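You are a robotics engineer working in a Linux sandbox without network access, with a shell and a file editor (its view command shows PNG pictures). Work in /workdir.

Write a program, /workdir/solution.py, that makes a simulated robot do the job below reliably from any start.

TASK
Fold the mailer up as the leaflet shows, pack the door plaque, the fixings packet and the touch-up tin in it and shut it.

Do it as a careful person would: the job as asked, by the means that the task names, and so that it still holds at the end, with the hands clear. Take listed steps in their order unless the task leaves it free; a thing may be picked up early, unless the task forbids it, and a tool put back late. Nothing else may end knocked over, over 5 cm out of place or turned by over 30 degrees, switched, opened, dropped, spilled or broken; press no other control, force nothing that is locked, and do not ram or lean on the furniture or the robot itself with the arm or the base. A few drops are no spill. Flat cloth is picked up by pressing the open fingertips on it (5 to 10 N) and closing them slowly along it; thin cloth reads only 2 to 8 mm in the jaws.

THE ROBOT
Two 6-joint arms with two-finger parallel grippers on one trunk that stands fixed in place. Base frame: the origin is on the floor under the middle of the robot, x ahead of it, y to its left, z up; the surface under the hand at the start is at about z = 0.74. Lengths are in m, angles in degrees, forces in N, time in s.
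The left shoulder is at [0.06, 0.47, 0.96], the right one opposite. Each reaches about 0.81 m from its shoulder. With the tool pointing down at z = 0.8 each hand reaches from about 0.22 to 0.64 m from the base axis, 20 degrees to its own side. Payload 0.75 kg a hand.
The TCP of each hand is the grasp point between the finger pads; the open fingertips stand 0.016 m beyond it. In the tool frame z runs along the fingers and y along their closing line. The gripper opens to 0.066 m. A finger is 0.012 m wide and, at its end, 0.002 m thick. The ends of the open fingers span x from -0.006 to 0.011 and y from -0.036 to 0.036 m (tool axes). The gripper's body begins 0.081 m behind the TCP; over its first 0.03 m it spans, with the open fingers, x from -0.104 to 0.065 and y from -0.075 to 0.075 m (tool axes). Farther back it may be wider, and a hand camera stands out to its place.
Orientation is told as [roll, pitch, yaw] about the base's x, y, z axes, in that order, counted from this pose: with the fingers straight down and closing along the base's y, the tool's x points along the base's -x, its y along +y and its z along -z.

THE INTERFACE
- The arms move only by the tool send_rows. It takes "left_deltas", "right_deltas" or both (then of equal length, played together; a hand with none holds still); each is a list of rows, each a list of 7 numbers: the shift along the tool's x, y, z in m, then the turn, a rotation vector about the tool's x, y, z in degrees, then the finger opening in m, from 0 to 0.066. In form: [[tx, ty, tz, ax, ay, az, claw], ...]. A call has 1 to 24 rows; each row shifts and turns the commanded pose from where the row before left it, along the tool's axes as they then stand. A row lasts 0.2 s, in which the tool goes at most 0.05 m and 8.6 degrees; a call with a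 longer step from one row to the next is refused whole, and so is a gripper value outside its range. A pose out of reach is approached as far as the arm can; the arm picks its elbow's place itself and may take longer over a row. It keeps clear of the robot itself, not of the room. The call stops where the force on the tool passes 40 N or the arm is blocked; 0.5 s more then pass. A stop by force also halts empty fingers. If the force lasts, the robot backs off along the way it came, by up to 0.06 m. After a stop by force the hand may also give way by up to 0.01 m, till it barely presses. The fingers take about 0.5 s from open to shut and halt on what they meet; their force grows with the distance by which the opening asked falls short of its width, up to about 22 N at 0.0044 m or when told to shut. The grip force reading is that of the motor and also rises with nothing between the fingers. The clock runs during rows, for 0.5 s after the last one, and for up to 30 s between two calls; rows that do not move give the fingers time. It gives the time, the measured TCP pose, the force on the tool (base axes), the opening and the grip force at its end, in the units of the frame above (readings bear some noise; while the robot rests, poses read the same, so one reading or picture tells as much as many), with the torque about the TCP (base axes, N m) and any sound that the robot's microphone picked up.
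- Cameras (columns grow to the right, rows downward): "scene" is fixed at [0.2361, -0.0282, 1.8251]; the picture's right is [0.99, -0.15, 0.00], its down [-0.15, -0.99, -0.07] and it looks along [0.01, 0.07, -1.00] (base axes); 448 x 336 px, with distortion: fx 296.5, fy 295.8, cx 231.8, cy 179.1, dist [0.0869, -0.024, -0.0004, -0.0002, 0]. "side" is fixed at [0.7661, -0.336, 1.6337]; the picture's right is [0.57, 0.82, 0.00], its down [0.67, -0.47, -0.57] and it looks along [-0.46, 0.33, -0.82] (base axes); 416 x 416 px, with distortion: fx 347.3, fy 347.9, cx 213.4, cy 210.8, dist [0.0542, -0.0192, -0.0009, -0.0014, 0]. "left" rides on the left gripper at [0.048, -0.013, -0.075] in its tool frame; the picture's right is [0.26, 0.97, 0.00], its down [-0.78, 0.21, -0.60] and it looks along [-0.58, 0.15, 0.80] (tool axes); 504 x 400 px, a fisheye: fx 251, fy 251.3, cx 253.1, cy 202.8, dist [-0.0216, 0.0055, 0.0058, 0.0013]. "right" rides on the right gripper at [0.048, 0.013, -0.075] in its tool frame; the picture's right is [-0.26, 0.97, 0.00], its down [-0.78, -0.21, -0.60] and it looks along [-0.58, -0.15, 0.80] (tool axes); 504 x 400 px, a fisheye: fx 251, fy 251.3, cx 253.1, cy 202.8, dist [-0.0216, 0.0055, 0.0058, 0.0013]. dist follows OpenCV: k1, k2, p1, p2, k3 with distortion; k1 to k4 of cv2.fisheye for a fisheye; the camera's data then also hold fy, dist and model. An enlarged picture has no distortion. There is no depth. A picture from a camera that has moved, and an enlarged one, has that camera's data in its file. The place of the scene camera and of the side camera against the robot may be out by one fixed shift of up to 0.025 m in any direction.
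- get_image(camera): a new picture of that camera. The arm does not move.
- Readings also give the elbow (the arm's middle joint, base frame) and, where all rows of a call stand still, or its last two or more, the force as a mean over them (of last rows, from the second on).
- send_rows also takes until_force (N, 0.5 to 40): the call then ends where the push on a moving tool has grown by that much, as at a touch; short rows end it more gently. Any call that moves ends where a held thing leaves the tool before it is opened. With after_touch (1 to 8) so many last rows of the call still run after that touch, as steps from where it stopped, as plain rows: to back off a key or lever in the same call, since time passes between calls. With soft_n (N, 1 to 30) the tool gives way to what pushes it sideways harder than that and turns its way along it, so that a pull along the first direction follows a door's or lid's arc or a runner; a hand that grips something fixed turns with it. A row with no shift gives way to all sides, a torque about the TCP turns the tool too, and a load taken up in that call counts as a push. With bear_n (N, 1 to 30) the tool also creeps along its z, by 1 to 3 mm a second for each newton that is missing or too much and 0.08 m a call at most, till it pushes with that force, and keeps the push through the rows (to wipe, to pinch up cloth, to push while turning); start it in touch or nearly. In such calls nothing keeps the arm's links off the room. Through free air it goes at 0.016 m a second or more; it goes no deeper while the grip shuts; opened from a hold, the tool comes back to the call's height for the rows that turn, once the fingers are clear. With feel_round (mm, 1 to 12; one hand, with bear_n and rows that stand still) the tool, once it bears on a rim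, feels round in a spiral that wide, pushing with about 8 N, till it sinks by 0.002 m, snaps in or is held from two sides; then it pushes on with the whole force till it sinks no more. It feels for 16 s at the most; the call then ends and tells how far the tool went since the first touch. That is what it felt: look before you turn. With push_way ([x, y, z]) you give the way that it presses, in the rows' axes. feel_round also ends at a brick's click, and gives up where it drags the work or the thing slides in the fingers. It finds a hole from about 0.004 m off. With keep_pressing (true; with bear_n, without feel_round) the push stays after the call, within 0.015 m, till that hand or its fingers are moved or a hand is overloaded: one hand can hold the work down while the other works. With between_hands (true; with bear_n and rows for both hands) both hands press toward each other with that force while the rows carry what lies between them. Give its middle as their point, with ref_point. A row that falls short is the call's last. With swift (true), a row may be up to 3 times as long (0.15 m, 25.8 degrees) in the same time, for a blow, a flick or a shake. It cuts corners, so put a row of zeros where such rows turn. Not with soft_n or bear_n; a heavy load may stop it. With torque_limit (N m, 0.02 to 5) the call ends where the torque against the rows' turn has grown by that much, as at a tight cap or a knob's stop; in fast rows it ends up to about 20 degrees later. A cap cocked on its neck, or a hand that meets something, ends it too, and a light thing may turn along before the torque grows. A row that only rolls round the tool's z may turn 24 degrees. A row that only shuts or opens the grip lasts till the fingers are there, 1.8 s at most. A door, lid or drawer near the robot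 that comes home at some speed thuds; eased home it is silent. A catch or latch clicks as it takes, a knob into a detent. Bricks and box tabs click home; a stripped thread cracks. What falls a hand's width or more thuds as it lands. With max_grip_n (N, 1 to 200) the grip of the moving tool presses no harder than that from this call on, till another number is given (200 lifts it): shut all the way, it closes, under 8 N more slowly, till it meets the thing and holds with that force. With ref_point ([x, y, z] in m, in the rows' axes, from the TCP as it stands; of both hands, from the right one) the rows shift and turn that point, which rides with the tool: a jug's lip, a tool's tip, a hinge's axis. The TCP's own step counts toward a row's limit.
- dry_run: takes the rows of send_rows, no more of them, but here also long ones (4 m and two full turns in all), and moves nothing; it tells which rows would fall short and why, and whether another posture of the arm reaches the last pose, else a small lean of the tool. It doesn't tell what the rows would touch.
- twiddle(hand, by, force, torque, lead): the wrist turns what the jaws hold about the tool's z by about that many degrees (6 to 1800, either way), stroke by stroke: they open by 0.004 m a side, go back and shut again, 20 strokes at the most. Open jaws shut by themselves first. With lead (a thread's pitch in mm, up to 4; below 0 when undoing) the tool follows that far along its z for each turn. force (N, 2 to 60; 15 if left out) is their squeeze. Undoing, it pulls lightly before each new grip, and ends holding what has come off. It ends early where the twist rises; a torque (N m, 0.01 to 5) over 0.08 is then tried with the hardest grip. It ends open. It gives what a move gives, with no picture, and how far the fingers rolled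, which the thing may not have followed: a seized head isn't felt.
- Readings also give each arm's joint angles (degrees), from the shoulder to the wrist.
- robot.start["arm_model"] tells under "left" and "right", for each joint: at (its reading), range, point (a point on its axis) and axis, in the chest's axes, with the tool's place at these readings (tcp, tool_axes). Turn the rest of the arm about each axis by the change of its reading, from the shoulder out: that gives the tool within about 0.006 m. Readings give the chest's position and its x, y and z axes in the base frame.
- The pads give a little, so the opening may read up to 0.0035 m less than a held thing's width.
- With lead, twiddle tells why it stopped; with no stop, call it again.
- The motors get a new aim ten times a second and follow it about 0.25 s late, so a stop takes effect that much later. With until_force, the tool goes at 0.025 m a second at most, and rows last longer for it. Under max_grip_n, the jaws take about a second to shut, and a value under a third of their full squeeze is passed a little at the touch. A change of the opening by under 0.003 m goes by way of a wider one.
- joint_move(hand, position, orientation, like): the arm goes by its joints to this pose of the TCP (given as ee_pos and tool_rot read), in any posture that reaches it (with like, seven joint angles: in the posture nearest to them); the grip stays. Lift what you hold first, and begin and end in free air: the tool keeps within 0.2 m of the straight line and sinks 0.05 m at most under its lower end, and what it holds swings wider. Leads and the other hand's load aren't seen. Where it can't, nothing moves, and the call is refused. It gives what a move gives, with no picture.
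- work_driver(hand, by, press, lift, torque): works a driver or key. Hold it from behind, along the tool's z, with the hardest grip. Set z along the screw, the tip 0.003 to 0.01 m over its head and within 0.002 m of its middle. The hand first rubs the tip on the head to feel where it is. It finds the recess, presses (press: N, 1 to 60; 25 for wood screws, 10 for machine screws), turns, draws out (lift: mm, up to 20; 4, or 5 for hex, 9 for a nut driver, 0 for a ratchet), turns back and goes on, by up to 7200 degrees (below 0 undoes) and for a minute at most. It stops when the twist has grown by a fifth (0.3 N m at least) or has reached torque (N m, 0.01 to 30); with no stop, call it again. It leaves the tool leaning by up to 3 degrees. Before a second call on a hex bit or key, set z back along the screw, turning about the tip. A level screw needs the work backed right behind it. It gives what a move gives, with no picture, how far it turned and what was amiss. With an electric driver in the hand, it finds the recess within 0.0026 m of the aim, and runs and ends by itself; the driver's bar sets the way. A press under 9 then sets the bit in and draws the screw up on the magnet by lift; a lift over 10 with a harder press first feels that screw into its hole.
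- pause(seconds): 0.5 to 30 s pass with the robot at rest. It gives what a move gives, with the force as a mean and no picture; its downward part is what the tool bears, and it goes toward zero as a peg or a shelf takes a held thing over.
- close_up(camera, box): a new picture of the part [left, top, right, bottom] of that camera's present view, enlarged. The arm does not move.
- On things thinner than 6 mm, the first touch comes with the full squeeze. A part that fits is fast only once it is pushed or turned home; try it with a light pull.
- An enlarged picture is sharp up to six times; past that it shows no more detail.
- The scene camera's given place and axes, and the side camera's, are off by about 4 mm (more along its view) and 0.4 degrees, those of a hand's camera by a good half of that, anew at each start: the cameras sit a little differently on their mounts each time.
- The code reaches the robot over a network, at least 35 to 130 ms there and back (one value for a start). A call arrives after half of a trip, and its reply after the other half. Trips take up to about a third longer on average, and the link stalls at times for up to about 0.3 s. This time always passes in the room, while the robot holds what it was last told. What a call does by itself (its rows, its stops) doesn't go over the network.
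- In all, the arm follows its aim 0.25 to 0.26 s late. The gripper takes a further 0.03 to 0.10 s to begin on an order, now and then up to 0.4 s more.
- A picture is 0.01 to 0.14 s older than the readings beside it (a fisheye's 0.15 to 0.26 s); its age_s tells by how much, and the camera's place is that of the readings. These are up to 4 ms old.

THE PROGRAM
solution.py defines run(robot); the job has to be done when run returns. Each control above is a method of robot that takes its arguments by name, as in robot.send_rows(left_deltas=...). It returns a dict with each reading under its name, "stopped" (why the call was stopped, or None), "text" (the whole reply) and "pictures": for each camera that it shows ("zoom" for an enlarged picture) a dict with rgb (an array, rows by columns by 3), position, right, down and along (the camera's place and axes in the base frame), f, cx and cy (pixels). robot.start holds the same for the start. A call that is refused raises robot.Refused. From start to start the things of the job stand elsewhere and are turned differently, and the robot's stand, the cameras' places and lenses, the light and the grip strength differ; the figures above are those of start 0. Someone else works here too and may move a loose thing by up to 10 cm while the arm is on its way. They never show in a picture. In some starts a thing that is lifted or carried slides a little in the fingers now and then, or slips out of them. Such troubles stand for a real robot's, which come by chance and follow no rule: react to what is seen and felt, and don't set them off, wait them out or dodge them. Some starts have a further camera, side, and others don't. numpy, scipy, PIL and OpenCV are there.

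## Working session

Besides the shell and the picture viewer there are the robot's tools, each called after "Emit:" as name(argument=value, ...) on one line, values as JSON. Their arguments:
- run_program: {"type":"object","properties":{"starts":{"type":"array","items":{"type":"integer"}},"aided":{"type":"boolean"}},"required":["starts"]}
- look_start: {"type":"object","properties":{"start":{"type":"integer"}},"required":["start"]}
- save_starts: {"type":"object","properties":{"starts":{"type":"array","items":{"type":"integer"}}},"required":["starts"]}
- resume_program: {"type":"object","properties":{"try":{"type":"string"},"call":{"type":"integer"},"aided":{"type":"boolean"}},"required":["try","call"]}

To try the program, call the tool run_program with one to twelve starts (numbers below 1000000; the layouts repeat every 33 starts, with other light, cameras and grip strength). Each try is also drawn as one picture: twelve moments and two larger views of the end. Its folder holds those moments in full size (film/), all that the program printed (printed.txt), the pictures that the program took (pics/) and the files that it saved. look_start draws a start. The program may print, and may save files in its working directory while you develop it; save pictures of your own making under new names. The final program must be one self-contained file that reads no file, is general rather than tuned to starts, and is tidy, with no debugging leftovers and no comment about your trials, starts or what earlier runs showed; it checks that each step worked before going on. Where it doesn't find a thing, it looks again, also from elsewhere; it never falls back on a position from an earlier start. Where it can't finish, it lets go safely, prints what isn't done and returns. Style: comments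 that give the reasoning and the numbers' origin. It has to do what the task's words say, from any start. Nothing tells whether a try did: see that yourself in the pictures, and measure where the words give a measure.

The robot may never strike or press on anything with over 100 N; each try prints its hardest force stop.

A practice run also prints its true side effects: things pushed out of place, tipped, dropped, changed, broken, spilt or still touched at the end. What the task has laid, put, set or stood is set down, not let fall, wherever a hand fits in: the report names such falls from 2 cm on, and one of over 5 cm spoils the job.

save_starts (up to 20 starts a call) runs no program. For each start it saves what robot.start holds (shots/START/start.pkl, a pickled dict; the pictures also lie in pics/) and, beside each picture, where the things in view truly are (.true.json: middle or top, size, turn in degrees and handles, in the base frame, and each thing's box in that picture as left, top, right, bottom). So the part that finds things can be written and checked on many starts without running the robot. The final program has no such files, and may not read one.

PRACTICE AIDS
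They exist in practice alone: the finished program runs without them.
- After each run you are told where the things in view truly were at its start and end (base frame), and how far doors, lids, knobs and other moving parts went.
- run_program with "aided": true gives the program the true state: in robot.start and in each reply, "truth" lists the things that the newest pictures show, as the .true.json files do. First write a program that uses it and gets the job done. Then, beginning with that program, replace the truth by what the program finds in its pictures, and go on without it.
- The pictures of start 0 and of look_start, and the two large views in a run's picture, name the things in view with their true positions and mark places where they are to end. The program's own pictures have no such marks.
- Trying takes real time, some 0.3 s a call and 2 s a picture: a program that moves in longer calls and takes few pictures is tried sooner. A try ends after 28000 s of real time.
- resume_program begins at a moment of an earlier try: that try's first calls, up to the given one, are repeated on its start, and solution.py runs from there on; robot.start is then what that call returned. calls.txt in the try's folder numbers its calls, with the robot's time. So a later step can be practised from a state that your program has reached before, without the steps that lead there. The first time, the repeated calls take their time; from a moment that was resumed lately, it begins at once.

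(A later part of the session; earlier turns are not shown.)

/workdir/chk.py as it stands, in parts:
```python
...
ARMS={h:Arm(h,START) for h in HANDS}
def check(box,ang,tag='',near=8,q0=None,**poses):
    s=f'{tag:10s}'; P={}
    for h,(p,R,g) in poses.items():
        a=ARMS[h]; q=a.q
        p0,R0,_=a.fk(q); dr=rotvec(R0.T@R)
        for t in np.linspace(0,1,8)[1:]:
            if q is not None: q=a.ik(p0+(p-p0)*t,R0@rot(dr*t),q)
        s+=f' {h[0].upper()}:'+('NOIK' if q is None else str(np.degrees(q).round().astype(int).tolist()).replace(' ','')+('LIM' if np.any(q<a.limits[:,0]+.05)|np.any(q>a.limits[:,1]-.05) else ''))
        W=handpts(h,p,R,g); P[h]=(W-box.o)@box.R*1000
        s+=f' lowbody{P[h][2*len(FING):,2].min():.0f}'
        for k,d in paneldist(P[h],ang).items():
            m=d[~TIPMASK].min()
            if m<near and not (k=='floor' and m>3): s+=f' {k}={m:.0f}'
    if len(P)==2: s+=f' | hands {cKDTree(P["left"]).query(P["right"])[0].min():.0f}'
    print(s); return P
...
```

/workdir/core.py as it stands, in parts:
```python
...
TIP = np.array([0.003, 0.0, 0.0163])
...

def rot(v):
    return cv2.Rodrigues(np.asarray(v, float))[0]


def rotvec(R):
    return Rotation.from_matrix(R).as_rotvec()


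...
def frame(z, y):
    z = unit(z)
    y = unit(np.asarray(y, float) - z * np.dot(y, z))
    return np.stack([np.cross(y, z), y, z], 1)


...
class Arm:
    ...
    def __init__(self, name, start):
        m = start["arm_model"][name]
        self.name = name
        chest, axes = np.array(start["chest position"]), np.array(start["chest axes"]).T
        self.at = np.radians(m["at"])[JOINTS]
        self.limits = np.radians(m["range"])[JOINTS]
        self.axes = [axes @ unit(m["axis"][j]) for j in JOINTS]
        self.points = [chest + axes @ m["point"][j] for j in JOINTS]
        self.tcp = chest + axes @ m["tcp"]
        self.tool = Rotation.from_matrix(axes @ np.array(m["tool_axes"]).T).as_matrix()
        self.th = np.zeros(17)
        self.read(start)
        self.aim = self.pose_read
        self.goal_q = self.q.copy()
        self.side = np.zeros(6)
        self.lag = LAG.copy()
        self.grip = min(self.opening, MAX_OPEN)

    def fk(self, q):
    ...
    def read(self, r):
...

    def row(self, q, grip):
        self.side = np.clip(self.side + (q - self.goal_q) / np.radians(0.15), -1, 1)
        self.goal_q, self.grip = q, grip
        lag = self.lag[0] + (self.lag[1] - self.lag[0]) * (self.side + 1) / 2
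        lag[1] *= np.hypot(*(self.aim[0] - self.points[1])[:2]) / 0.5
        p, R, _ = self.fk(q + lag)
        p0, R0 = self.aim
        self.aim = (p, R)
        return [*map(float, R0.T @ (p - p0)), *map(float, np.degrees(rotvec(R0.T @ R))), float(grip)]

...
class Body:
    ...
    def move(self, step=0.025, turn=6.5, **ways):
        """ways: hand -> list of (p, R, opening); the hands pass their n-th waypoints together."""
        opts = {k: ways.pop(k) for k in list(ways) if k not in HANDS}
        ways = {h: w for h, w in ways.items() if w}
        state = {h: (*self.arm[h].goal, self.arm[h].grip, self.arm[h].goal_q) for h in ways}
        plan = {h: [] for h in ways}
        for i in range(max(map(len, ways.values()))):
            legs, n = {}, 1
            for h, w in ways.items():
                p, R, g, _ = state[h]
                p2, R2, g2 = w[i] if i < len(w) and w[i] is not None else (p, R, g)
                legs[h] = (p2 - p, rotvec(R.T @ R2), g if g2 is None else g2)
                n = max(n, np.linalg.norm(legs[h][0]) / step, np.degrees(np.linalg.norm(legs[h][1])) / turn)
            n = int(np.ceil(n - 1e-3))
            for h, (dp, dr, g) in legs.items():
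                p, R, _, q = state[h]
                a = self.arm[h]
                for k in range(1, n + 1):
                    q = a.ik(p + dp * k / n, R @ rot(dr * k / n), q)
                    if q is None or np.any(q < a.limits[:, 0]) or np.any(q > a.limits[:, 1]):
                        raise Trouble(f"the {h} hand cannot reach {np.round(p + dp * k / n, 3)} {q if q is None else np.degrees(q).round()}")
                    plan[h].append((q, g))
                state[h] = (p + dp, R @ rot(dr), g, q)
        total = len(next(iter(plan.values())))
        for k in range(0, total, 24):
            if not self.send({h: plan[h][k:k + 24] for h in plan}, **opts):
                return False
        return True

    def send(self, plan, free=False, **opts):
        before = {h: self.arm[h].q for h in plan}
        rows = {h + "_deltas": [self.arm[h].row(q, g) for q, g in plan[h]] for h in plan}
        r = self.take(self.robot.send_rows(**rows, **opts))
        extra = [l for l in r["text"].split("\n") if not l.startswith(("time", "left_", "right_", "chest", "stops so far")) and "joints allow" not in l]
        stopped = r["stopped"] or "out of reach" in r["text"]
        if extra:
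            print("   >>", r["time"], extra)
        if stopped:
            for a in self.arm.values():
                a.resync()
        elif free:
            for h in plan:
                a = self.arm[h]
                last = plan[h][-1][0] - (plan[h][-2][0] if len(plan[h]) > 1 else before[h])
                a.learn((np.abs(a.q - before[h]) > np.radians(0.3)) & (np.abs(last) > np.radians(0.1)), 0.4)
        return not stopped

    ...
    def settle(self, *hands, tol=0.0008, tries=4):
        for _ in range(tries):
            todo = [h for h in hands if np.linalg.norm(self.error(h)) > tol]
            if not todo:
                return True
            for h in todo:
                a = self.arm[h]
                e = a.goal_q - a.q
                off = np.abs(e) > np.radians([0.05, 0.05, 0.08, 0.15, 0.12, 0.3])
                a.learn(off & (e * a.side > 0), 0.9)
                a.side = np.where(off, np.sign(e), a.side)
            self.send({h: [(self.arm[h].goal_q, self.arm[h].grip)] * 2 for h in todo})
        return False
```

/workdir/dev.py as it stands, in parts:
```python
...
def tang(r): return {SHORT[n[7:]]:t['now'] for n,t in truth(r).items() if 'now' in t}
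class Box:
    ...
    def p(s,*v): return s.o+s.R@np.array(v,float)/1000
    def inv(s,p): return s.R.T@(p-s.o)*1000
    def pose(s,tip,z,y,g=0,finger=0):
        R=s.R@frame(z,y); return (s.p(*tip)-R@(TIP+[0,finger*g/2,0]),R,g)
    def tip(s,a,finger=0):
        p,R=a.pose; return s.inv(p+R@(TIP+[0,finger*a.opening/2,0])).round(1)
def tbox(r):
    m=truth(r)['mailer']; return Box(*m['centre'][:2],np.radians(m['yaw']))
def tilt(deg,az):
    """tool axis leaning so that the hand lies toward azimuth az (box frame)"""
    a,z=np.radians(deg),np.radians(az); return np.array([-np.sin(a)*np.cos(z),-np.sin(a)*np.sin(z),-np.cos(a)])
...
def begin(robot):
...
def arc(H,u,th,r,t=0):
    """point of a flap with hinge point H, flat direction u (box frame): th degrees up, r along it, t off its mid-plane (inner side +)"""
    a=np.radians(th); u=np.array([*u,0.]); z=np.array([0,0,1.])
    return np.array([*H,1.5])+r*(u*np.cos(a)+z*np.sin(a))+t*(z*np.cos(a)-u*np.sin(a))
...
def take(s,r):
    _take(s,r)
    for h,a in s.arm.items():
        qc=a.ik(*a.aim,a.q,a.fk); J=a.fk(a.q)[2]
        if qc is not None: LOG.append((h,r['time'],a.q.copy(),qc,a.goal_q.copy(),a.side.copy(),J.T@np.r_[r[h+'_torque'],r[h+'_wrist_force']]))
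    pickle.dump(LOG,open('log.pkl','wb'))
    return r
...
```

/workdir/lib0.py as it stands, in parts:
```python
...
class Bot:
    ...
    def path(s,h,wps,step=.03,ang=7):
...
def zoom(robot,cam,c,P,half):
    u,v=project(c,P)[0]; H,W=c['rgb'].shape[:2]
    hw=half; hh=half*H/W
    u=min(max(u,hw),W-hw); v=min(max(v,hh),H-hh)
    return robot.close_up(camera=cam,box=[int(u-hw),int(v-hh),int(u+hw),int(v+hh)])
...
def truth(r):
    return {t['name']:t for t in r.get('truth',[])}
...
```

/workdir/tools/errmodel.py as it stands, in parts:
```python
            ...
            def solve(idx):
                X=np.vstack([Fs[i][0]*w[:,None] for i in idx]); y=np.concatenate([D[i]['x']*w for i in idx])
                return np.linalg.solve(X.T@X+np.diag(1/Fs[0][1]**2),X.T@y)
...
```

View /workdir/start0/pics/000_side.png

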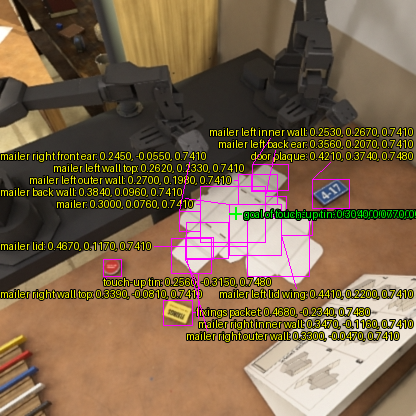

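```bash
cd /workdir; ls runs/025_start27 runs/025_start27/*/ ; cat lib0.py; cat tools/mont.py; cat shots/27/pics/000_scene.true.json | head -c 3500
```

```text
runs/025_start27:
calls.txt
film
film.png
log.pkl
pics
printed.txt
solution.py

runs/025_start27/film/:
00_0s.png
01_5s.png
02_5s.png
03_5s.png
04_10s.png
05_17s.png
06_17s.png
07_27s.png
08_33s.png
09_38s.png
10_38s.png
11_43s.png

runs/025_start27/pics/:
000_left.json
000_left.png
000_right.json
000_right.png
000_scene.json
000_scene.png
000_side.json
000_side.png
004_scene.json
004_scene.png
005_side.json
005_side.png
028_zoom.json
028_zoom.png
import numpy as np, time
from scipy.spatial.transform import Rotation as Rot
np.set_printoptions(precision=4,suppress=True,linewidth=200)
R0=np.diag([-1.,1,-1])
def rpy2R(a): return Rot.from_euler('xyz',a,degrees=True).as_matrix()@R0
def R2rpy(R): return Rot.from_matrix(R@R0).as_euler('xyz',degrees=True)
class Bot:
    def __init__(s,robot):
        s.r=robot; s.last=robot.start
        s.cmd={h:[np.array(s.last[h+'_ee_pos']),rpy2R(s.last[h+'_tool_rot']),min(.066,s.last[h+'_opening'])] for h in('left','right')}
    def meas(s,h): return np.array(s.last[h+'_ee_pos']),rpy2R(s.last[h+'_tool_rot'])
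    def path(s,h,wps,step=.03,ang=7):
        p,R,g=s.cmd[h]; out=[]
        for w in wps:
            p2=p if w[0] is None else np.array(w[0],float); R2=R if w[1] is None else w[1]; g2=g if len(w)<3 or w[2] is None else w[2]
            rv=Rot.from_matrix(R.T@R2).as_rotvec()
            n=int(max(1,np.ceil(np.linalg.norm(p2-p)/step),np.ceil(np.degrees(np.linalg.norm(rv))/ang)))
            for i in range(1,n+1): out.append((p+(p2-p)*i/n,R@Rot.from_rotvec(rv*i/n).as_matrix(),g2))
            p,R,g=p2,R2,g2
        return out
    def go(s,left=None,right=None,step=.03,ang=7,**kw):
        P={h:s.path(h,w,step,ang) for h,w in(('left',left),('right',right)) if w}
        n=max(map(len,P.values()))
        for h in P: P[h]+= [P[h][-1]]*(n-len(P[h]))
        for k in range(0,n,24):
            a={}
            for h in P:
                p,R,g=s.cmd[h]; rows=[]
                for p2,R2,g2 in P[h][k:k+24]:
                    rows.append([*map(float,R.T@(p2-p)),*map(float,Rot.from_matrix(R.T@R2).as_rotvec(degrees=True)),float(g2)]); p,R,g=p2,R2,g2
                a[h+'_deltas']=rows; s.cmd[h]=[p,R,g]
            s.last=s.r.send_rows(**a,**kw)
            if s.last['stopped']:
                print('STOP',s.last['stopped'])
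                if 'measured one' in s.last['stopped']:
                    for h in s.cmd: s.cmd[h][:2]=s.meas(h)
                break
        return s.last
    def show(s,tag=''):
        for h in('left','right'):
            p,R=s.meas(h); c=s.cmd[h]
            print(tag,h,'t',s.last['time'],'p',p,'err mm',((p-c[0])*1000).round(1),'rot err',Rot.from_matrix(R@c[1].T).as_rotvec(degrees=True).round(1),'F',s.last[h+'_wrist_force'],'open',s.last[h+'_opening'])
import cv2
def project(c,P):
    P=np.atleast_2d(P)-c['position']; x=P@c['right'];y=P@c['down'];z=P@c['along']
    m=c.get('model'); fy=c.get('fy',c['f'])
    if m=='fisheye':
        r=np.hypot(x,y)+1e-12; th=np.arctan2(r,z); k=c['dist']
        d=th*(1+k[0]*th**2+k[1]*th**4+k[2]*th**6+k[3]*th**8); u,v=d*x/r,d*y/r
    else:
        u,v=x/z,y/z
        if m=='radial':
            k1,k2,p1,p2,k3=c['dist']; r2=u*u+v*v; s=1+k1*r2+k2*r2**2+k3*r2**3
            u,v=u*s+2*p1*u*v+p2*(r2+2*u*u),v*s+p1*(r2+2*v*v)+2*p2*u*v
    return np.stack([c['f']*u+c['cx'],fy*v+c['cy']],1)
def zoom(robot,cam,c,P,half):
    u,v=project(c,P)[0]; H,W=c['rgb'].shape[:2]
    hw=half; hh=half*H/W
    u=min(max(u,hw),W-hw); v=min(max(v,hh),H-hh)
    return robot.close_up(camera=cam,box=[int(u-hw),int(v-hh),int(u+hw),int(v+hh)])
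def frame(z,y):
    z=np.array(z,float);z/=np.linalg.norm(z); y=np.array(y,float);y-=z*(y@z);y/=np.linalg.norm(y)
    return np.stack([np.cross(y,z),y,z],1)
def truth(r):
    return {t['name']:t for t in r.get('truth',[])}
def angs(r):
    T=truth(r); o=[]
    for n in sorted(T):
        if 'now' in T[n] and abs(T[n]['now'])>.4: o.append(f"{''.join(w[0] if w in('left','right','front','back') and len(n.split())>3 else w[:5] for w in n.split()[1:])}={T[n]['now']}")
    m=T.get('mailer',{})
    return f"{m.get('centre')} {m.get('yaw')} t{m.get('tilt')} "+' '.join(o)
class MF:
    def __init__(s,r):
        m=truth(r)['mailer']; s.o=np.array([*m['centre'][:2],.740]); s.R=Rot.from_euler('z',m['yaw'],degrees=True).as_matrix()
    def p(s,x,y,z): return s.o+s.R@np.array([x,y,z])/1000
    def inv(s,p): return s.R.T@(p-s.o)*1000
    def pose(s,tip,z,y,g=0,finger=0):
        R=s.R@frame(z,y)
        return (s.p(*tip)-R@np.array([0,finger*g/2,.016]),R,g)
    def tip(s,b,h,finger=0):
        p,R=b.meas(h); return s.inv(p+R@np.array([0,finger*b.last[h+'_opening']/2,.016])).round(1)
import sys
from PIL import Image, ImageDraw
# mont.py out cols scale files...
out,cols,sc=sys.argv[1],int(sys.argv[2]),float(sys.argv[3]); fs=sys.argv[4:]
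ims=[Image.open(f).convert('RGB') for f in fs]
ims=[im.resize((int(im.width*sc),int(im.height*sc)),Image.LANCZOS) for im in ims]
w=max(i.width for i in ims);h=max(i.height for i in ims)
W=Image.new('RGB',(w*min(cols,len(ims)),h*((len(ims)+cols-1)//cols)))
for i,(im,f) in enumerate(zip(ims,fs)):
    ImageDraw.Draw(im).text((3,3),f.split('/')[-1][:-4],fill=(255,255,0)); W.paste(im,(w*(i%cols),h*(i//cols)))
W.save(out)
{"time_s": 0.0, "things": [{"name": "mailer", "centre": [0.324, -0.002, 0.741], "size": [0.186, 0.108, 0.003], "yaw": -87.0, "tilt": 0, "foot_top_z": [0.74, 0.743], "box": [192, 158, 255, 207]}, {"name": "door plaque", "centre": [0.3, 0.336, 0.748], "size": [0.11, 0.055, 0.016], "yaw": 127.0, "tilt": 0, "foot_top_z": [0.74, 0.756], "box": [110, 205, 146, 244]}, {"name": "mailer inside", "top": [0.328, -0.002, 0.743], "size": [0.142, 0.081], "yaw": -87.0}, {"name": "fixings packet", "centre": [0.381, -0.291, 0.748], "size": [0.065, 0.04, 0.016], "yaw": 132.0, "tilt": 0, "foot_top_z": [0.74, 0.756], "box": [286, 127, 305, 149]}, {"name": "touch-up tin", "centre": [0.486, -0.314, 0.748], "size": [0.046, 0.046, 0.016], "yaw": -162.0, "tilt": 0, "foot_top_z": [0.74, 0.756], "box": [283, 104, 296, 117]}, {"name": "mailer left back ear", "centre": [0.403, 0.116, 0.741], "handles": [[0.398, 0.134, 0.741]], "moves": "turns", "axis": [1.0, 0.05, 0.0], "pivot": [0.406, 0.092, 0.741], "now": 0.0, "shut_open": [90.0, 0.0], "box": [174, 162, 193, 182]}, {"name": "mailer left lid wing", "centre": [0.49, 0.112, 0.741], "handles": [[0.499, 0.137, 0.741]], "moves": "turns", "axis": [1.0, 0.05, 0.0], "pivot": [0.489, 0.088, 0.741], "now": 0.0, "shut_open": [90.0, 0.0], "box": [167, 139, 188, 161]}, {"name": "mailer left outer wall", "centre": [0.317, 0.124, 0.741], "moves": "turns",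 "axis": [1.0, 0.05, 0.0], "pivot": [0.319, 0.091, 0.741], "now": -0.0, "shut_open": [90.0, 0.0], "box": [174, 178, 205, 215]}, {"name": "mailer left wall top", "centre": [0.316, 0.16, 0.741], "moves": "turns", "axis": [1.0, 0.05, 0.0], "pivot": [0.316, 0.156, 0.741], "now": 0.0, "shut_open": [90.0, 0.0], "box": [173, 187, 186, 215]}, {"name": "mailer back wall", "centre": [0.41, 0.002, 0.741], "moves": "turns", "axis": [0.05, -1.0, 0.0], "pivot": [0.378, 0.001, 0.741], "now": -0.0, "shut_open": [90.0, 0.0], "box": [186, 142, 241, 178]}, {"name": "mailer left inner wall", "centre": [0.314, 0.195, 0.741], "handles": [[0.313, 0.219, 0.741]], "moves": "turns", "axis": [1.0, 0.05, 0.0], "pivot": [0.316, 0.163, 0.741], "now": 0.0, "shut_open": [90.0, 0.0], "box": [155, 188, 184, 222]}, {"name": "mailer lid", "centre": [0.495, 0.006, 0.741], "moves": "turns", "axis": [0.05, -1.0, 0.0], "pivot": [0.443, 0.004, 0.741], "now": -0.0, "shut_open": [90.0, 0.0], "box": [177, 117, 232, 161]}, {"name": "mailer left front ear", "centre": [0.233, 0.107, 0.741], "handles": [[0.236, 0.126, 0.741]], "moves": "turns", "axis": [1.0, 0.05, 0.0], "pivot": [0.232, 0.083, 0.741], "now": -0.0, "shut_open": [90.0, 0.0], "box": [192, 208, 212, 227]}, {"name": "mailer tuck flap", "centre": [0.576, 0.011, 0.741], "handles": [[0.597, 0.012, 0.741]], "moves": "turns", "axis": [0.05, -1.0, 0.0], "pivot": [0.547, 0.009, 0.741], "now": -0.0, "shut_open": [90.0, 0.0], "box": [177, 106, 218, 130]}, {"name": "mailer front wall", "centre": [0.238, -0.006, 0.741], "moves": "turns", "axis": [-0.05, 1.0, 0.0], "pivot": [0.27, -0.005, 0.741], "now": 0.0, "shut_open": [90.0, 0.0], "box": [206, 186, 262, 225]}, {"name": "mailer right back ear", "centre": [0.414, -0.111, 0.741], "handles": [[0.411, -0.13, 0.741]], "moves":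 "turns", "axis": [-1.0, -0.05, 0.0], "pivot": [0.415, -0.087, 0.741], "now": 0.0, "shut_open": [90.0, 0.0], "box": [234, 140, 254, 157]}]}
```

```bash
cd /workdir; cat runs/025_start27/printed.txt | cut -c1-200; cat > solution.py <<'EOF'
import sys; sys.path.insert(0,'/workdir')
from dev import *
def run(robot):
    B,box=begin(robot); sd=robot.start['pictures']['side']
    H=lambda h:box.pose((-35,180,h),tilt(25,200),[0,1,0])
    Rr=lambda p,l=30,g=.05:box.pose(p,tilt(l,0),[-1,0,0],g,-1)
    def st(tag):
        m=truth(B.reply).get('mailer',{}); a=tang(B.reply); print(tag,B.reply['time'],box.tip(B.arm['left']),box.tip(B.arm['right'],-1),[a.get(k) for k in('wingR','lid','back')],box.inv(np.array(m['centre'])).round(0),m.get('yaw'),m.get('tilt'))
    B.move(left=[H(60),H(30)],right=[Rr((146,180,60)),Rr((146,180,30))],free=True); robot.get_image(camera='scene'); robot.get_image(camera='side')
    B.move(left=[H(10)],right=[Rr((144,180,8))],free=True); B.move(left=[H(-14)],right=[Rr((143,180,-3))],step=.005); st('down')
    B.move(right=[Rr((125,180,-2))],step=.005); st('in')
    A=lambda t,r,**k:Rr(arc((82,180),(1,0),t,r,-1.5),**k)
    B.move(right=[A(u,43) for u in(3,7,11,15)]); st(15)
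    B.move(right=[A(u,44) for u in(20,25,30)]); st(30)
    prev=30
    for t in(45,60,75,90,105,120,135,150,165):
        B.move(right=[A(u,46) for u in np.linspace(prev,t,int((t-prev)/9)+2)[1:]]); st(t)
        prev=max(t-60,10)
        B.move(right=[A(u,46) for u in np.linspace(t,prev,8)[1:]]); st('   back')
    zoom(robot,'side',sd,box.p(50,150,20),80)
    B.take(robot.pause(seconds=20)); st('wait')
EOF
```

```text
in [-229.2    3.5    0.5] [0.1, -0.0, -0.1, 0.4, -0.0, None] [0.328, 0.001, 0.741] 0 [0.74, 0.743]
10 [-229.1    2.7    6.2] [1.8, 0.5, 0.3, 0.4, 0.0, None] [0.328, 0.001, 0.741] 0 [0.74, 0.743]
20 [-227.3    2.6   17.6] [-0.0, 6.7, 8.0, 0.4, 0.0, None] [0.328, 0.001, 0.741] 0 [0.74, 0.743]
30 [-223.8    2.6   26.9] [-0.1, 9.9, 13.6, 0.4, 0.0, None] [0.328, 0.001, 0.741] 0 [0.74, 0.743]
40 [-215.6    3.4   39.7] [-0.1, 5.4, 32.8, 0.4, 0.0, None] [0.328, 0.0, 0.741] 0 [0.74, 0.743]
50 [-200.9    3.7   53.6] [-0.1, 2.9, 54.1, 0.4, 0.0, None] [0.328, 0.0, 0.741] 0 [0.74, 0.743]
off [-209.4    0.3   61. ] [0.0, 0.1, 23.2, 0.3, -0.0, None] [0.328, 0.001, 0.741] 0 [0.74, 0.743]
wait [-210.5   -0.9   61.4] [0.0, 0.1, 23.2, 0.3, 0.0, None] [0.329, 0.002, 0.741] 0 [0.74, 0.743]
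low [-232.6   -0.8   15.4] [0.0, 0.1, 23.2, 0.1, -0.0, None] [0.327, 0.0, 0.742] 0 [0.74, 0.743]
under [-204.9   -0.1   15.6] [0.7, 0.5, 23.2, 0.0, -0.0, None] [0.329, -0.008, 0.742] 0 [0.74, 0.743]
20 [-202.1    0.6   20.7] [2.5, 1.0, 23.8, 0.0, -0.0, None] [0.33, -0.009, 0.742] 0 [0.74, 0.743]
30 [-199.4    1.4   30.5] [3.3, 1.4, 24.7, 0.8, -0.0, None] [0.33, -0.01, 0.744] 1 [0.741, 0.747]
40 [-196.4    0.6   41.4] [3.4, 1.4, 24.8, 1.5, -0.0, None] [0.33, -0.012, 0.748] 3 [0.742, 0.754]
50 [-192.4    0.8   52. ] [3.7, 1.7, 25.4, 2.1, -0.0, None] [0.33, -0.014, 0.752] 4 [0.743, 0.76]
60 [-190.8    0.8   60.9] [3.7, 1.7, 25.4, 2.2, -0.0, None] [0.33, -0.016, 0.756] 5 [0.745, 0.767]
70 [-188.    -0.7   71.6] [3.7, 1.7, 25.4, 2.3, -0.0, 0.0] [0.33, -0.017, 0.762] 7 [0.748, 0.775]
down [-203.8    0.1   15.3] [0.8, 1.3, 24.2, 0.6, -0.0, None] [0.331, -0.017, 0.742] 0 [0.74, 0.743]
out [-230.1    0.6   16.3] [0.8, 1.3, 24.2, 0.6, -0.0, None] [0.331, -0.017, 0.742] 0 [0.74, 0.743]
```

Emit:
run_program(starts=[27], aided=true)

```text
start 27: the program ran to its end; ended at 70 s after 29 calls; force stops 2, the hardest at 40 N; side effects: mailer lid is still touched; picture: runs/026_start27/film.png
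truly, at the start (base frame, m): mailer middle [0.324, -0.002, 0.741], turned -87.0 degrees; door plaque middle [0.3, 0.336, 0.748], turned 127.0 degrees; mailer inside top [0.328, -0.002, 0.743], turned -87.0 degrees; fixings packet middle [0.381, -0.291, 0.748], turned 132.0 degrees; touch-up tin middle [0.486, -0.314, 0.748], turned -162.0 degrees; mailer left back ear middle [0.403, 0.116, 0.741], turned to 0.0 degrees (shut 90.0, open 0.0); mailer left lid wing middle [0.49, 0.112, 0.741], turned to 0.0 degrees (shut 90.0, open 0.0); mailer left outer wall middle [0.317, 0.124, 0.741], turned to -0.0 degrees (shut 90.0, open 0.0); mailer left wall top middle [0.316, 0.16, 0.741], turned to 0.0 degrees (shut 90.0, open 0.0); mailer back wall middle [0.41, 0.002, 0.741], turned to -0.0 degrees (shut 90.0, open 0.0); mailer left inner wall middle [0.314, 0.195, 0.741], turned to 0.0 degrees (shut 90.0, open 0.0); mailer lid middle [0.495, 0.006, 0.741], turned to -0.0 degrees (shut 90.0, open 0.0); mailer left front ear middle [0.233, 0.107, 0.741], turned to -0.0 degrees (shut 90.0, open 0.0); mailer tuck flap middle [0.576, 0.011, 0.741], turned to -0.0 degrees (shut 90.0, open 0.0); mailer front wall middle [0.238, -0.006, 0.741], turned to 0.0 degrees (shut 90.0, open 0.0); mailer right back ear middle [0.414, -0.111, 0.741], turned to 0.0 degrees (shut 90.0, open 0.0)
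truly, at the end (base frame, m): mailer middle [0.341, -0.009, 0.742], turned -87.0 degrees; door plaque middle [0.3, 0.336, 0.748], turned 127.0 degrees; mailer inside top [0.345, -0.009, 0.743], turned -87.0 degrees; fixings packet middle [0.381, -0.291, 0.748], turned 132.0 degrees; touch-up tin middle [0.486, -0.314, 0.748], turned -162.0 degrees; mailer lid middle [0.512, 0.0, 0.741], turned to 0.0 degrees (shut 90.0, open 0.0); mailer left lid wing middle [0.506, 0.106, 0.742], turned to 0.2 degrees (shut 90.0, open 0.0); mailer right lid wing middle [0.518, -0.105, 0.742], turned to 0.0 degrees (shut 90.0, open 0.0); mailer tuck flap middle [0.593, 0.005, 0.742], turned to 0.1 degrees (shut 90.0, open 0.0); mailer back wall middle [0.427, -0.004, 0.741], turned to -0.0 degrees (shut 90.0, open 0.0); mailer left back ear middle [0.419, 0.109, 0.742], turned to 0.1 degrees (shut 90.0, open 0.0); mailer right back ear middle [0.432, -0.118, 0.742], turned to 0.0 degrees (shut 90.0, open 0.0); mailer left outer wall middle [0.333, 0.116, 0.742], turned to 0.0 degrees (shut 90.0, open 0.0); mailer right outer wall middle [0.348, -0.135, 0.742], turned to 0.0 degrees (shut 90.0, open 0.0); mailer left wall top middle [0.331, 0.152, 0.742], turned to -0.0 degrees (shut 90.0, open 0.0); mailer right wall top middle [0.35, -0.171, 0.742], turned to -0.0 degrees (shut 90.0, open 0.0)
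truly, parts that move: mailer left back ear turns from 90 (shut) to 0 (open) degrees: 0 at the start, 0 to 0.1 on the way, 0.1 at the end; mailer left lid wing turns from 90 (shut) to 0 (open) degrees: 0 at the start, 0 to 0.2 on the way, 0.2 at the end; mailer left outer wall turns from 90 (shut) to 0 (open) degrees: -0 at the start, -0 to -0 on the way, 0 at the end; mailer left wall top turns from 90 (shut) to 0 (open) degrees: 0 at the start, 0 to 0 on the way, -0 at the end; mailer back wall turns from 90 (shut) to 0 (open) degrees: -0 at the start, -0 to -0 on the way, -0 at the end; mailer left inner wall turns from 90 (shut) to 0 (open) degrees: 0 at the start, 0 to 0 on the way, 0 at the end; mailer lid turns from 90 (shut) to 0 (open) degrees: -0 at the start, -0 to -0 on the way, 0 at the end; mailer left front ear turns from 90 (shut) to 0 (open) degrees: -0 at the start, -0 to -0 on the way, -0 at the end
down 7.8 [-30.3 186.2   5.5] [143.1 184.6   1.6] [0.1, 0.0, -0.0] [5. 8. 2.] -88.0 0
in 9.2 [-31.  188.5   5.5] [142.2 189.5   1.6] [0.0, 0.0, -0.0] [ 8. 11.  2.] -87.0 0
15 10.6 [-31.  188.9   5.6] [142.  188.3   6.1] [4.8, 0.0, -0.0] [ 8. 12.  2.] -87.0 0
30 11.8 [-30.5 189.2   5.9] [120.8 177.5  20.2] [0.0, 0.0, -0.0] [ 8. 12.  2.] -87.0 0
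45 12.8 [-30.3 189.4   5.9] [115.1 178.1  31.6] [0.0, 0.0, -0.0] [ 9. 12.  2.] -87.0 0
   back 14.8 [-30.1 189.5   5.9] [126.5 181.    7.9] [0.0, 0.0, -0.0] [ 9. 12.  2.] -87.0 0
60 16.6 [-30.  189.7   5.9] [106.1 178.5  38.5] [0.0, 0.0, -0.0] [ 9. 13.  2.] -87.0 0
   back 18.6 [-29.9 189.8   5.9] [127.1 180.6   8.6] [0.0, 0.0, -0.0] [ 9. 13.  2.] -87.0 0
75 20.8 [-29.7 189.9   5.9] [ 95.5 179.   43.4] [0.0, 0.0, -0.0] [ 9. 13.  2.] -87.0 0
   back 22.8 [-29.6 190.    5.9] [127.3 181.   12. ] [0.0, 0.0, -0.0] [ 9. 13.  2.] -87.0 0
90 25.3 [-29.5 190.1   5.8] [ 82.9 178.4  46.6] [0.0, 0.0, -0.0] [ 9. 13.  2.] -87.0 0
   back 27.3 [-29.4 190.2   5.8] [121.7 181.2  24.5] [0.0, 0.0, -0.0] [ 9. 13.  2.] -87.0 0
105 29.8 [-29.3 190.3   5.8] [ 72.9 178.1  43.7] [0.0, 0.0, -0.0] [ 9. 13.  2.] -87.0 0
   back 31.8 [-29.3 190.3   5.8] [115.3 180.8  31.9] [0.0, 0.0, -0.0] [10. 13.  2.] -87.0 0
120 34.3 [-29.  190.4   5.7] [ 61.2 177.7  39.8] [0.0, 0.0, -0.0] [10. 13.  2.] -87.0 0
   back 36.3 [-29.  190.4   5.7] [105.9 180.6  40. ] [0.0, 0.0, -0.0] [10. 13.  2.] -87.0 0
135 38.7 [-29.1 190.7   5.7] [ 57.1 184.9  37. ] [0.0, 0.0, -0.0] [10. 13.  2.] -87.0 0
   back 40.7 [-29.  190.6   5.8] [ 95.  181.3  45.5] [0.0, 0.0, -0.0] [10. 13.  2.] -87.0 0
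150 43.1 [-30.  192.    5.5] [ 55.2 193.7  33.2] [0.0, 0.0, -0.0] [ 9. 15.  2.] -87.0 0
   back 45.1 [-29.8 191.7   5.6] [ 83.6 180.9  46.7] [0.0, 0.0, -0.0] [ 9. 15.  2.] -87.0 0
   >> 47.5 ['stopped in row 9 (right hand): the force on the tool passed its limit at 40 N (the readings are from after the stop) (hand on the other arm); the commanded pose is now the measured one']
165 47.5 [-30.7 193.2   6.2] [ 56.9 189.2  22.9] [0.0, 0.0, -0.0] [ 9. 16.  2.] -87.0 0
   >> 48.9 ['stopped in row 4 (right hand): the force on the tool passed its limit at 40 N (the readings are from after the stop) (hand on the other arm); the commanded pose is now the measured one']
   back 48.9 [-31.4 193.9   7. ] [ 55.1 185.5  31.1] [0.0, 0.0, -0.0] [ 8. 17.  2.] -87.0 0
wait 69.5 [-31.8 194.    7.1] [ 54.6 187.3  29.7] [0.0, 0.0, -0.0] [ 8. 17.  2.] -87.0 0
```

```bash
cd /workdir; cat tools/stiff.py; cat > tools/stiff2.py <<'EOF'
import pickle,sys,numpy as np,glob
np.set_printoptions(precision=3,suppress=True,linewidth=200)
for h in('left','right'):
    L=[l for f in sorted(glob.glob('runs/02[2-9]_start27/log.pkl')) for l in pickle.load(open(f,'rb')) if l[0]==h]
    q=np.array([l[2] for l in L]); qc=np.array([l[3] for l in L]); tau=np.array([l[6] for l in L]); e=qc-q
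    for j in range(6):
        A=np.c_[e[:,j],np.ones(len(e))]
        if j==1: A=np.c_[A,np.sin(q[:,1]),np.cos(q[:,1])]
        x,*_=np.linalg.lstsq(A,tau[:,j],rcond=None); r=tau[:,j]-A@x
        print(h,j,'K',x,'rms',r.std().round(3),'tau sd',tau[:,j].std().round(3),'e range deg',np.degrees([e[:,j].min(),e[:,j].max()]))
EOF
python3 tools/stiff2.py
```

```text
import sys,pickle; sys.path.insert(0,'/workdir')
from chk import *
L=sum([pickle.load(open(f,'rb')) for f in sys.argv[1:]],[])
for h in HANDS:
    D=[l for l in L if l[0]==h]; a=ARMS[h]
    Js=[a.fk(l[2])[2] for l in D]; W=np.array([np.linalg.solve(J.T,l[6]) for J,l in zip(Js,D)]); e=np.array([l[2]-l[3] for l in D])
    for name,M in(('pos only',lambda J:np.linalg.pinv(J[3:].T)),('first3',lambda J:np.c_[np.linalg.inv(J[3:,:3].T),np.zeros((3,3))]),('full',lambda J:np.linalg.inv(J.T)[3:]),('damped',lambda J:np.linalg.pinv(np.vstack([J[:3]*.05,J[3:]]).T,rcond=.1)[3:])):
        A=np.vstack([np.c_[M(J)*x,M(J)[:,1:3]] for J,x in zip(Js,e)]); b=W[:,3:].ravel(); x=np.linalg.lstsq(A,b,rcond=None)[0]
        print(h,name,x,(b-A@x).std().round(2))
    for l,w,x in list(zip(D,W,e))[8:30:2]: print(l[1],np.degrees(x),w[3:],w[:3],l[6])
left 0 K [-83.784  -0.09 ] rms 0.994 tau sd 1.153 e range deg [-0.318  2.805]
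left 1 K [-140.054  -12.664    4.652   11.905] rms 1.937 tau sd 4.441 e range deg [-2.229  2.797]
left 2 K [-161.158   -0.114] rms 2.631 tau sd 3.193 e range deg [-2.974  0.882]
left 3 K [-3.918 -0.109] rms 0.493 tau sd 0.495 e range deg [-1.111  1.606]
left 4 K [-136.287   -0.354] rms 1.689 tau sd 2.106 e range deg [-1.509  1.129]
left 5 K [ 0.468 -0.021] rms 0.07 tau sd 0.07 e range deg [-1.645  2.459]
right 0 K [-104.44    -0.066] rms 0.755 tau sd 1.021 e range deg [-1.383  2.096]
right 1 K [-134.749  -10.195    3.56     8.47 ] rms 2.425 tau sd 4.415 e range deg [-6.841  2.415]
right 2 K [-60.635  -0.206] rms 2.592 tau sd 2.693 e range deg [-1.386  6.907]
right 3 K [-3.215  0.002] rms 0.324 tau sd 0.325 e range deg [-0.241  1.806]
right 4 K [-44.323   0.03 ] rms 1.956 tau sd 1.985 e range deg [-1.788  0.632]
right 5 K [-0.322 -0.   ] rms 0.057 tau sd 0.057 e range deg [-3.533  0.844]
```

```bash
cd /workdir; cat > tools/stiff2.py <<'EOF'
import sys,pickle; sys.path.insert(0,'/workdir')
from chk import *
L=pickle.load(open(sys.argv[1],'rb'))
for h in HANDS:
    D=[l for l in L if l[0]==h]; a=ARMS[h]
    for l in D[int(sys.argv[2]):int(sys.argv[3])]:
        p,R,J=a.fk(l[2]); W=np.linalg.solve(J.T,l[6]); F=W[3:]
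        r=R@(TIP+([0,-.025,0] if h=='right' else 0)); e=l[4]-l[2]
        F3=np.linalg.solve(J[3:,:3].T,e[:3]*[140,170,250])
        print(h[0],l[1],'q',np.degrees(l[2]).round(0),'goal-q',np.degrees(e),'side',l[5].round(1),'F',F.round(1),'T',W[:3],'Fe',F3.round(1),'tau_w',(J.T@np.r_[np.cross(r,F3),F3])[3:])
EOF
python3 tools/stiff2.py runs/026_start27/log.pkl 1 8
```

```text
l 5.2 q [ 38.  48.  71.  24.  39. -55.] goal-q [ 0.08  0.64 -0.65 -0.49 -0.    0.55] side [-0.9  1.   1.   1.  -1.  -1. ] F [-0.5  0.6  4.4] T [ 0.1   0.25 -0.1 ] Fe [ 12.3 -12.1  -7.7] tau_w [ 0.31 -2.69 -0.03]
l 6.2 q [ 38.  50.  71.  25.  37. -56.] goal-q [ 0.15  0.48 -0.8  -0.44 -0.25  0.55] side [-0.8  1.   0.8  1.  -1.  -1. ] F [-5.9  4.1  5.6] T [ 0.22  0.3  -0.19] Fe [ 13.3 -13.3  -8.1] tau_w [ 0.41 -2.94 -0.03]
l 7.8 q [ 38.  52.  69.  25.  36. -56.] goal-q [ 0.08  1.58  0.62  0.32 -0.63 -0.72] side [-0.7  1.  -1.   1.  -1.  -1. ] F [-18.1  16.4  21.3] T [ 0.43  0.48 -0.24] Fe [-0.5  0.  -7.5] tau_w [-0.31  0.63  0.  ]
l 9.2 q [ 38.  52.  69.  26.  35. -57.] goal-q [ 0.3   1.48  0.75  0.14 -0.47 -0.58] side [-0.7  1.  -1.   1.  -1.  -1. ] F [-13.7  13.5  21.3] T [ 0.52  0.45 -0.22] Fe [-3.6  1.7 -5.9] tau_w [-0.27  1.22  0.01]
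l 10.6 q [ 38.  52.  69.  26.  35. -57.] goal-q [ 0.36  1.43  0.84 -0.06 -0.52 -0.47] side [-0.7  1.  -1.   1.  -1.  -1. ] F [-12.5  13.1  21.6] T [ 0.39  0.28 -0.14] Fe [-5.2  2.8 -5.1] tau_w [-0.28  1.53  0.01]
l 11.8 q [ 38.  52.  69.  26.  35. -57.] goal-q [ 0.37  1.46  0.77 -0.28 -0.29 -0.28] side [-0.7  1.  -1.   1.  -1.  -1. ] F [-12.1  10.7  19.3] T [ 0.41  0.38 -0.2 ] Fe [-4.1  1.8 -5.7] tau_w [-0.25  1.3   0.01]
l 12.8 q [ 38.  52.  69.  26.  35. -57.] goal-q [ 0.33  1.46  0.77 -0.17 -0.19 -0.41] side [-0.7  1.  -1.   1.  -1.  -1. ] F [-10.9   9.5  19.5] T [ 0.37  0.38 -0.22] Fe [-3.9  1.8 -5.7] tau_w [-0.26  1.28  0.01]
r 5.2 q [29. 47. 73. 34. 52.  4.] goal-q [-0.03  0.26 -0.18 -0.12  0.12 -0.1 ] side [-0.9  1.   1.   1.  -1.  -1. ] F [1.4 1.1 5.5] T [-0.18  0.27  0.19] Fe [ 4.1  3.  -2.8] tau_w [ 0.11 -0.96 -0.1 ]
r 6.2 q [29. 50. 72. 35. 50.  3.] goal-q [-0.03 -0.07  0.55  0.23 -0.32 -0.26] side [ 0.5  1.  -1.   1.  -1.  -1. ] F [-13.7  -8.3   3.8] T [-0.16  0.26  0.21] Fe [-8.4 -6.7  3.9] tau_w [-0.45  1.99  0.21]
r 7.8 q [29. 51. 72. 36. 49.  2.] goal-q [ 0.18  0.32  0.32 -0.03  0.17  0.17] side [ 1.  1. -1.  1. -1. -1.] F [-1.4 -3.9  8.8] T [-0.31  0.31  0.22] Fe [-3.5 -1.7 -0.3] tau_w [-0.16  0.79  0.09]
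r 9.2 q [29. 52. 70. 34. 50.  5.] goal-q [ 1.76  0.63 -0.24  0.96 -0.39 -0.4 ] side [ 1.  1. -1. -1.  1.  1.] F [-16.5 -20.8  11.2] T [-0.26 -0.14 -0.14] Fe [ 3.5 12.  -6.3] tau_w [ 1.3  -1.07 -0.08]
r 10.6 q [29. 51. 69. 33. 51.  6.] goal-q [ 1.6  -0.26 -0.13  1.32  0.05 -0.05] side [ 1. -1. -1. -1.  1.  1.] F [ 6.2 -8.6 -8. ] T [-0.09 -0.02 -0.01] Fe [-2.7  6.4  1.1] tau_w [1.18 0.34 0.08]
r 11.8 q [31. 50. 69. 33. 52.  7.] goal-q [-0.25  0.01 -0.31  0.45  0.09 -0.32] side [ 1. -1. -1. -1.  1.  1.] F [-1.5 -0.1 -7.7] T [ 0.01 -0.33 -0.07] Fe [ 5.2  2.9 -1.9] tau_w [ 0.06 -1.21 -0.13]
r 12.8 q [32. 50. 68. 32. 53.  9.] goal-q [-0.2  -0.01 -0.2   0.22  0.08 -0.31] side [ 1. -1. -1. -1.  1.  1.] F [-1.7 -1.3 -7.6] T [ 0.15 -0.26 -0.17] Fe [ 3.4  1.8 -1.1] tau_w [ 0.02 -0.8  -0.09]
```

```bash
cd /workdir; python3 - <<'EOF'
s=open('core.py').read()
s=s.replace('''def rot(v):''','''STIFFNESS = np.array([140, 170, 250, 70, 100, 30.0])


def rot(v):''',1)
s=s.replace('''        self.side = np.zeros(6)
''','''        self.side = np.zeros(6)
        self.push = np.zeros(3)
        self.bend = np.zeros(6)
''',1)
s=s.replace('''    def row(self, q, grip):
        self.side = np.clip(self.side + (q - self.goal_q) / np.radians(0.15), -1, 1)
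        self.goal_q, self.grip = q, grip
''','''    def row(self, q, grip, push):
        _, R, J = self.fk(q)
        bend = J.T @ np.r_[np.cross(R @ TIP, push), push] / STIFFNESS
        self.side = np.clip(self.side + (q + bend - self.goal_q - self.bend) / np.radians(0.15), -1, 1)
        self.goal_q, self.grip, self.push, self.bend = q, grip, push, bend
''',1)
s=s.replace("p, R, _ = self.fk(q + lag)","p, R, _ = self.fk(q + bend + lag)")
s=s.replace('''        self.goal_q = self.q.copy()
        self.side[:] = 0
''','''        self.goal_q = self.q.copy()
        self.side, self.push, self.bend = np.zeros(6), np.zeros(3), np.zeros(6)
''',1)
s=s.replace("self.arm[h].grip, self.arm[h].goal_q) for h in ways}","self.arm[h].grip, self.arm[h].push, self.arm[h].goal_q) for h in ways}")
s=s.replace('''                p, R, g, _ = state[h]
                p2, R2, g2 = w[i] if i < len(w) and w[i] is not None else (p, R, g)
                legs[h] = (p2 - p, rotvec(R.T @ R2), g if g2 is None else g2)
                n = max(n, np.linalg.norm(legs[h][0]) / step, np.degrees(np.linalg.norm(legs[h][1])) / turn)
''','''                p, R, g, F, _ = state[h]
                p2, R2, g2, F2 = (*w[i], np.zeros(3))[:4] if i < len(w) and w[i] is not None else (p, R, g, F)
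                legs[h] = (p2 - p, rotvec(R.T @ R2), g if g2 is None else g2, F2 - F)
                n = max(n, np.linalg.norm(legs[h][0]) / step, np.degrees(np.linalg.norm(legs[h][1])) / turn, np.linalg.norm(F2 - F) / 3)
''')
s=s.replace('''            for h, (dp, dr, g) in legs.items():
                p, R, _, q = state[h]''','''            for h, (dp, dr, g, dF) in legs.items():
                p, R, _, F, q = state[h]''')
s=s.replace("plan[h].append((q, g))","plan[h].append((q, g, F + dF * k / n))")
s=s.replace("state[h] = (p + dp, R @ rot(dr), g, q)","state[h] = (p + dp, R @ rot(dr), g, F + dF, q)")
s=s.replace("[self.arm[h].row(q, g) for q, g in plan[h]]","[self.arm[h].row(*x) for x in plan[h]]")
s=s.replace("[(self.arm[h].goal_q, self.arm[h].grip)] * 2","[(self.arm[h].goal_q, self.arm[h].grip, self.arm[h].push)] * 2")
open('core.py','w').write(s)
s=open('dev.py').read()
s=s.replace('''    def pose(s,tip,z,y,g=0,finger=0):
        R=s.R@frame(z,y); return (s.p(*tip)-R@(TIP+[0,finger*g/2,0]),R,g)''','''    def pose(s,tip,z,y,g=0,finger=0,F=(0,0,0)):
        R=s.R@frame(z,y); return (s.p(*tip)-R@(TIP+[0,finger*g/2,0]),R,g,s.R@np.array(F,float))''')
open('dev.py','w').write(s)
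s=open('chk.py').read()
s=s.replace("for h,(p,R,g) in poses.items():","for h,(p,R,g,*_) in poses.items():")
open('chk.py','w').write(s)
EOF
cat > solution.py <<'EOF'
import sys; sys.path.insert(0,'/workdir')
from dev import *
def run(robot):
    B,box=begin(robot); sd=robot.start['pictures']['side']
    H=lambda h,F=0:box.pose((-35,180,h),tilt(25,200),[0,1,0],F=(0,0,-F))
    Rr=lambda p,l=30,g=.05,F=(0,0,0):box.pose(p,tilt(l,0),[-1,0,0],g,-1,F)
    def st(tag):
        m=truth(B.reply).get('mailer',{}); a=tang(B.reply); w=a.get('wingR',0); t=box.tip(B.arm['right'],-1)
        print(tag,B.reply['time'],box.tip(B.arm['left']),t,w,'h',round(t[2]-55.3*np.sin(np.radians(w)),1),box.inv(np.array(m['centre'])).round(0),m.get('yaw'),np.degrees(B.arm['right'].goal_q+B.arm['right'].bend-B.arm['right'].q))
    B.move(left=[H(60),H(30)],right=[Rr((146,180,60)),Rr((146,180,30))],free=True); robot.get_image(camera='scene'); robot.get_image(camera='side')
    B.move(left=[H(10)],right=[Rr((146,180,8))],free=True); B.move(left=[H(4),H(4,8)],step=.005); st('hold')
    for N,D,l in((4,1,30),(7,4,20),(4,6,20)):
        e=137.3+tbox(B.reply).o@box.R[:,0]*1e3-box.o@box.R[:,0]*1e3
        B.move(right=[Rr((e+5,180,6),l),Rr((e+5,180,1),l),Rr((e+4,180,1),l,F=(0,0,-D))],step=.005); st('down')
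        B.move(right=[Rr((e-1,180,1),l,F=(-1,0,-D)),Rr((e-1,180,1),l,F=(-N,0,-D))],step=.005); st('in')
        A=lambda t:Rr(arc((e-56.3,180),(1,0),t,55.3,-.5),l,F=(-N*np.cos(np.radians(t)),0,-N*np.sin(np.radians(t))+1))
        for t in(0,3,6,9,12,16,20,25,30):
            B.move(right=[A(t)]); st(t)
            if tang(B.reply)['wingR']<t/3-2: break
        else: break
        B.move(right=[Rr((e+8,180,20),l)],step=.005)
    prev=30
    A=lambda t,r,**k:Rr(arc((e-55.3,180),(1,0),t,r,-1.5),**k)
    if tang(B.reply)['wingR']>15:
      for t in(45,60,75,90,105,120,135):
        B.move(right=[A(u,46) for u in np.linspace(prev,t,int((t-prev)/9)+2)[1:]]); st(t)
        prev=max(t-60,10)
        B.move(right=[A(u,46) for u in np.linspace(t,prev,8)[1:]]); st('   back')
      B.take(robot.pause(seconds=20)); st('wait')
EOF
```

```text
(no output)
```

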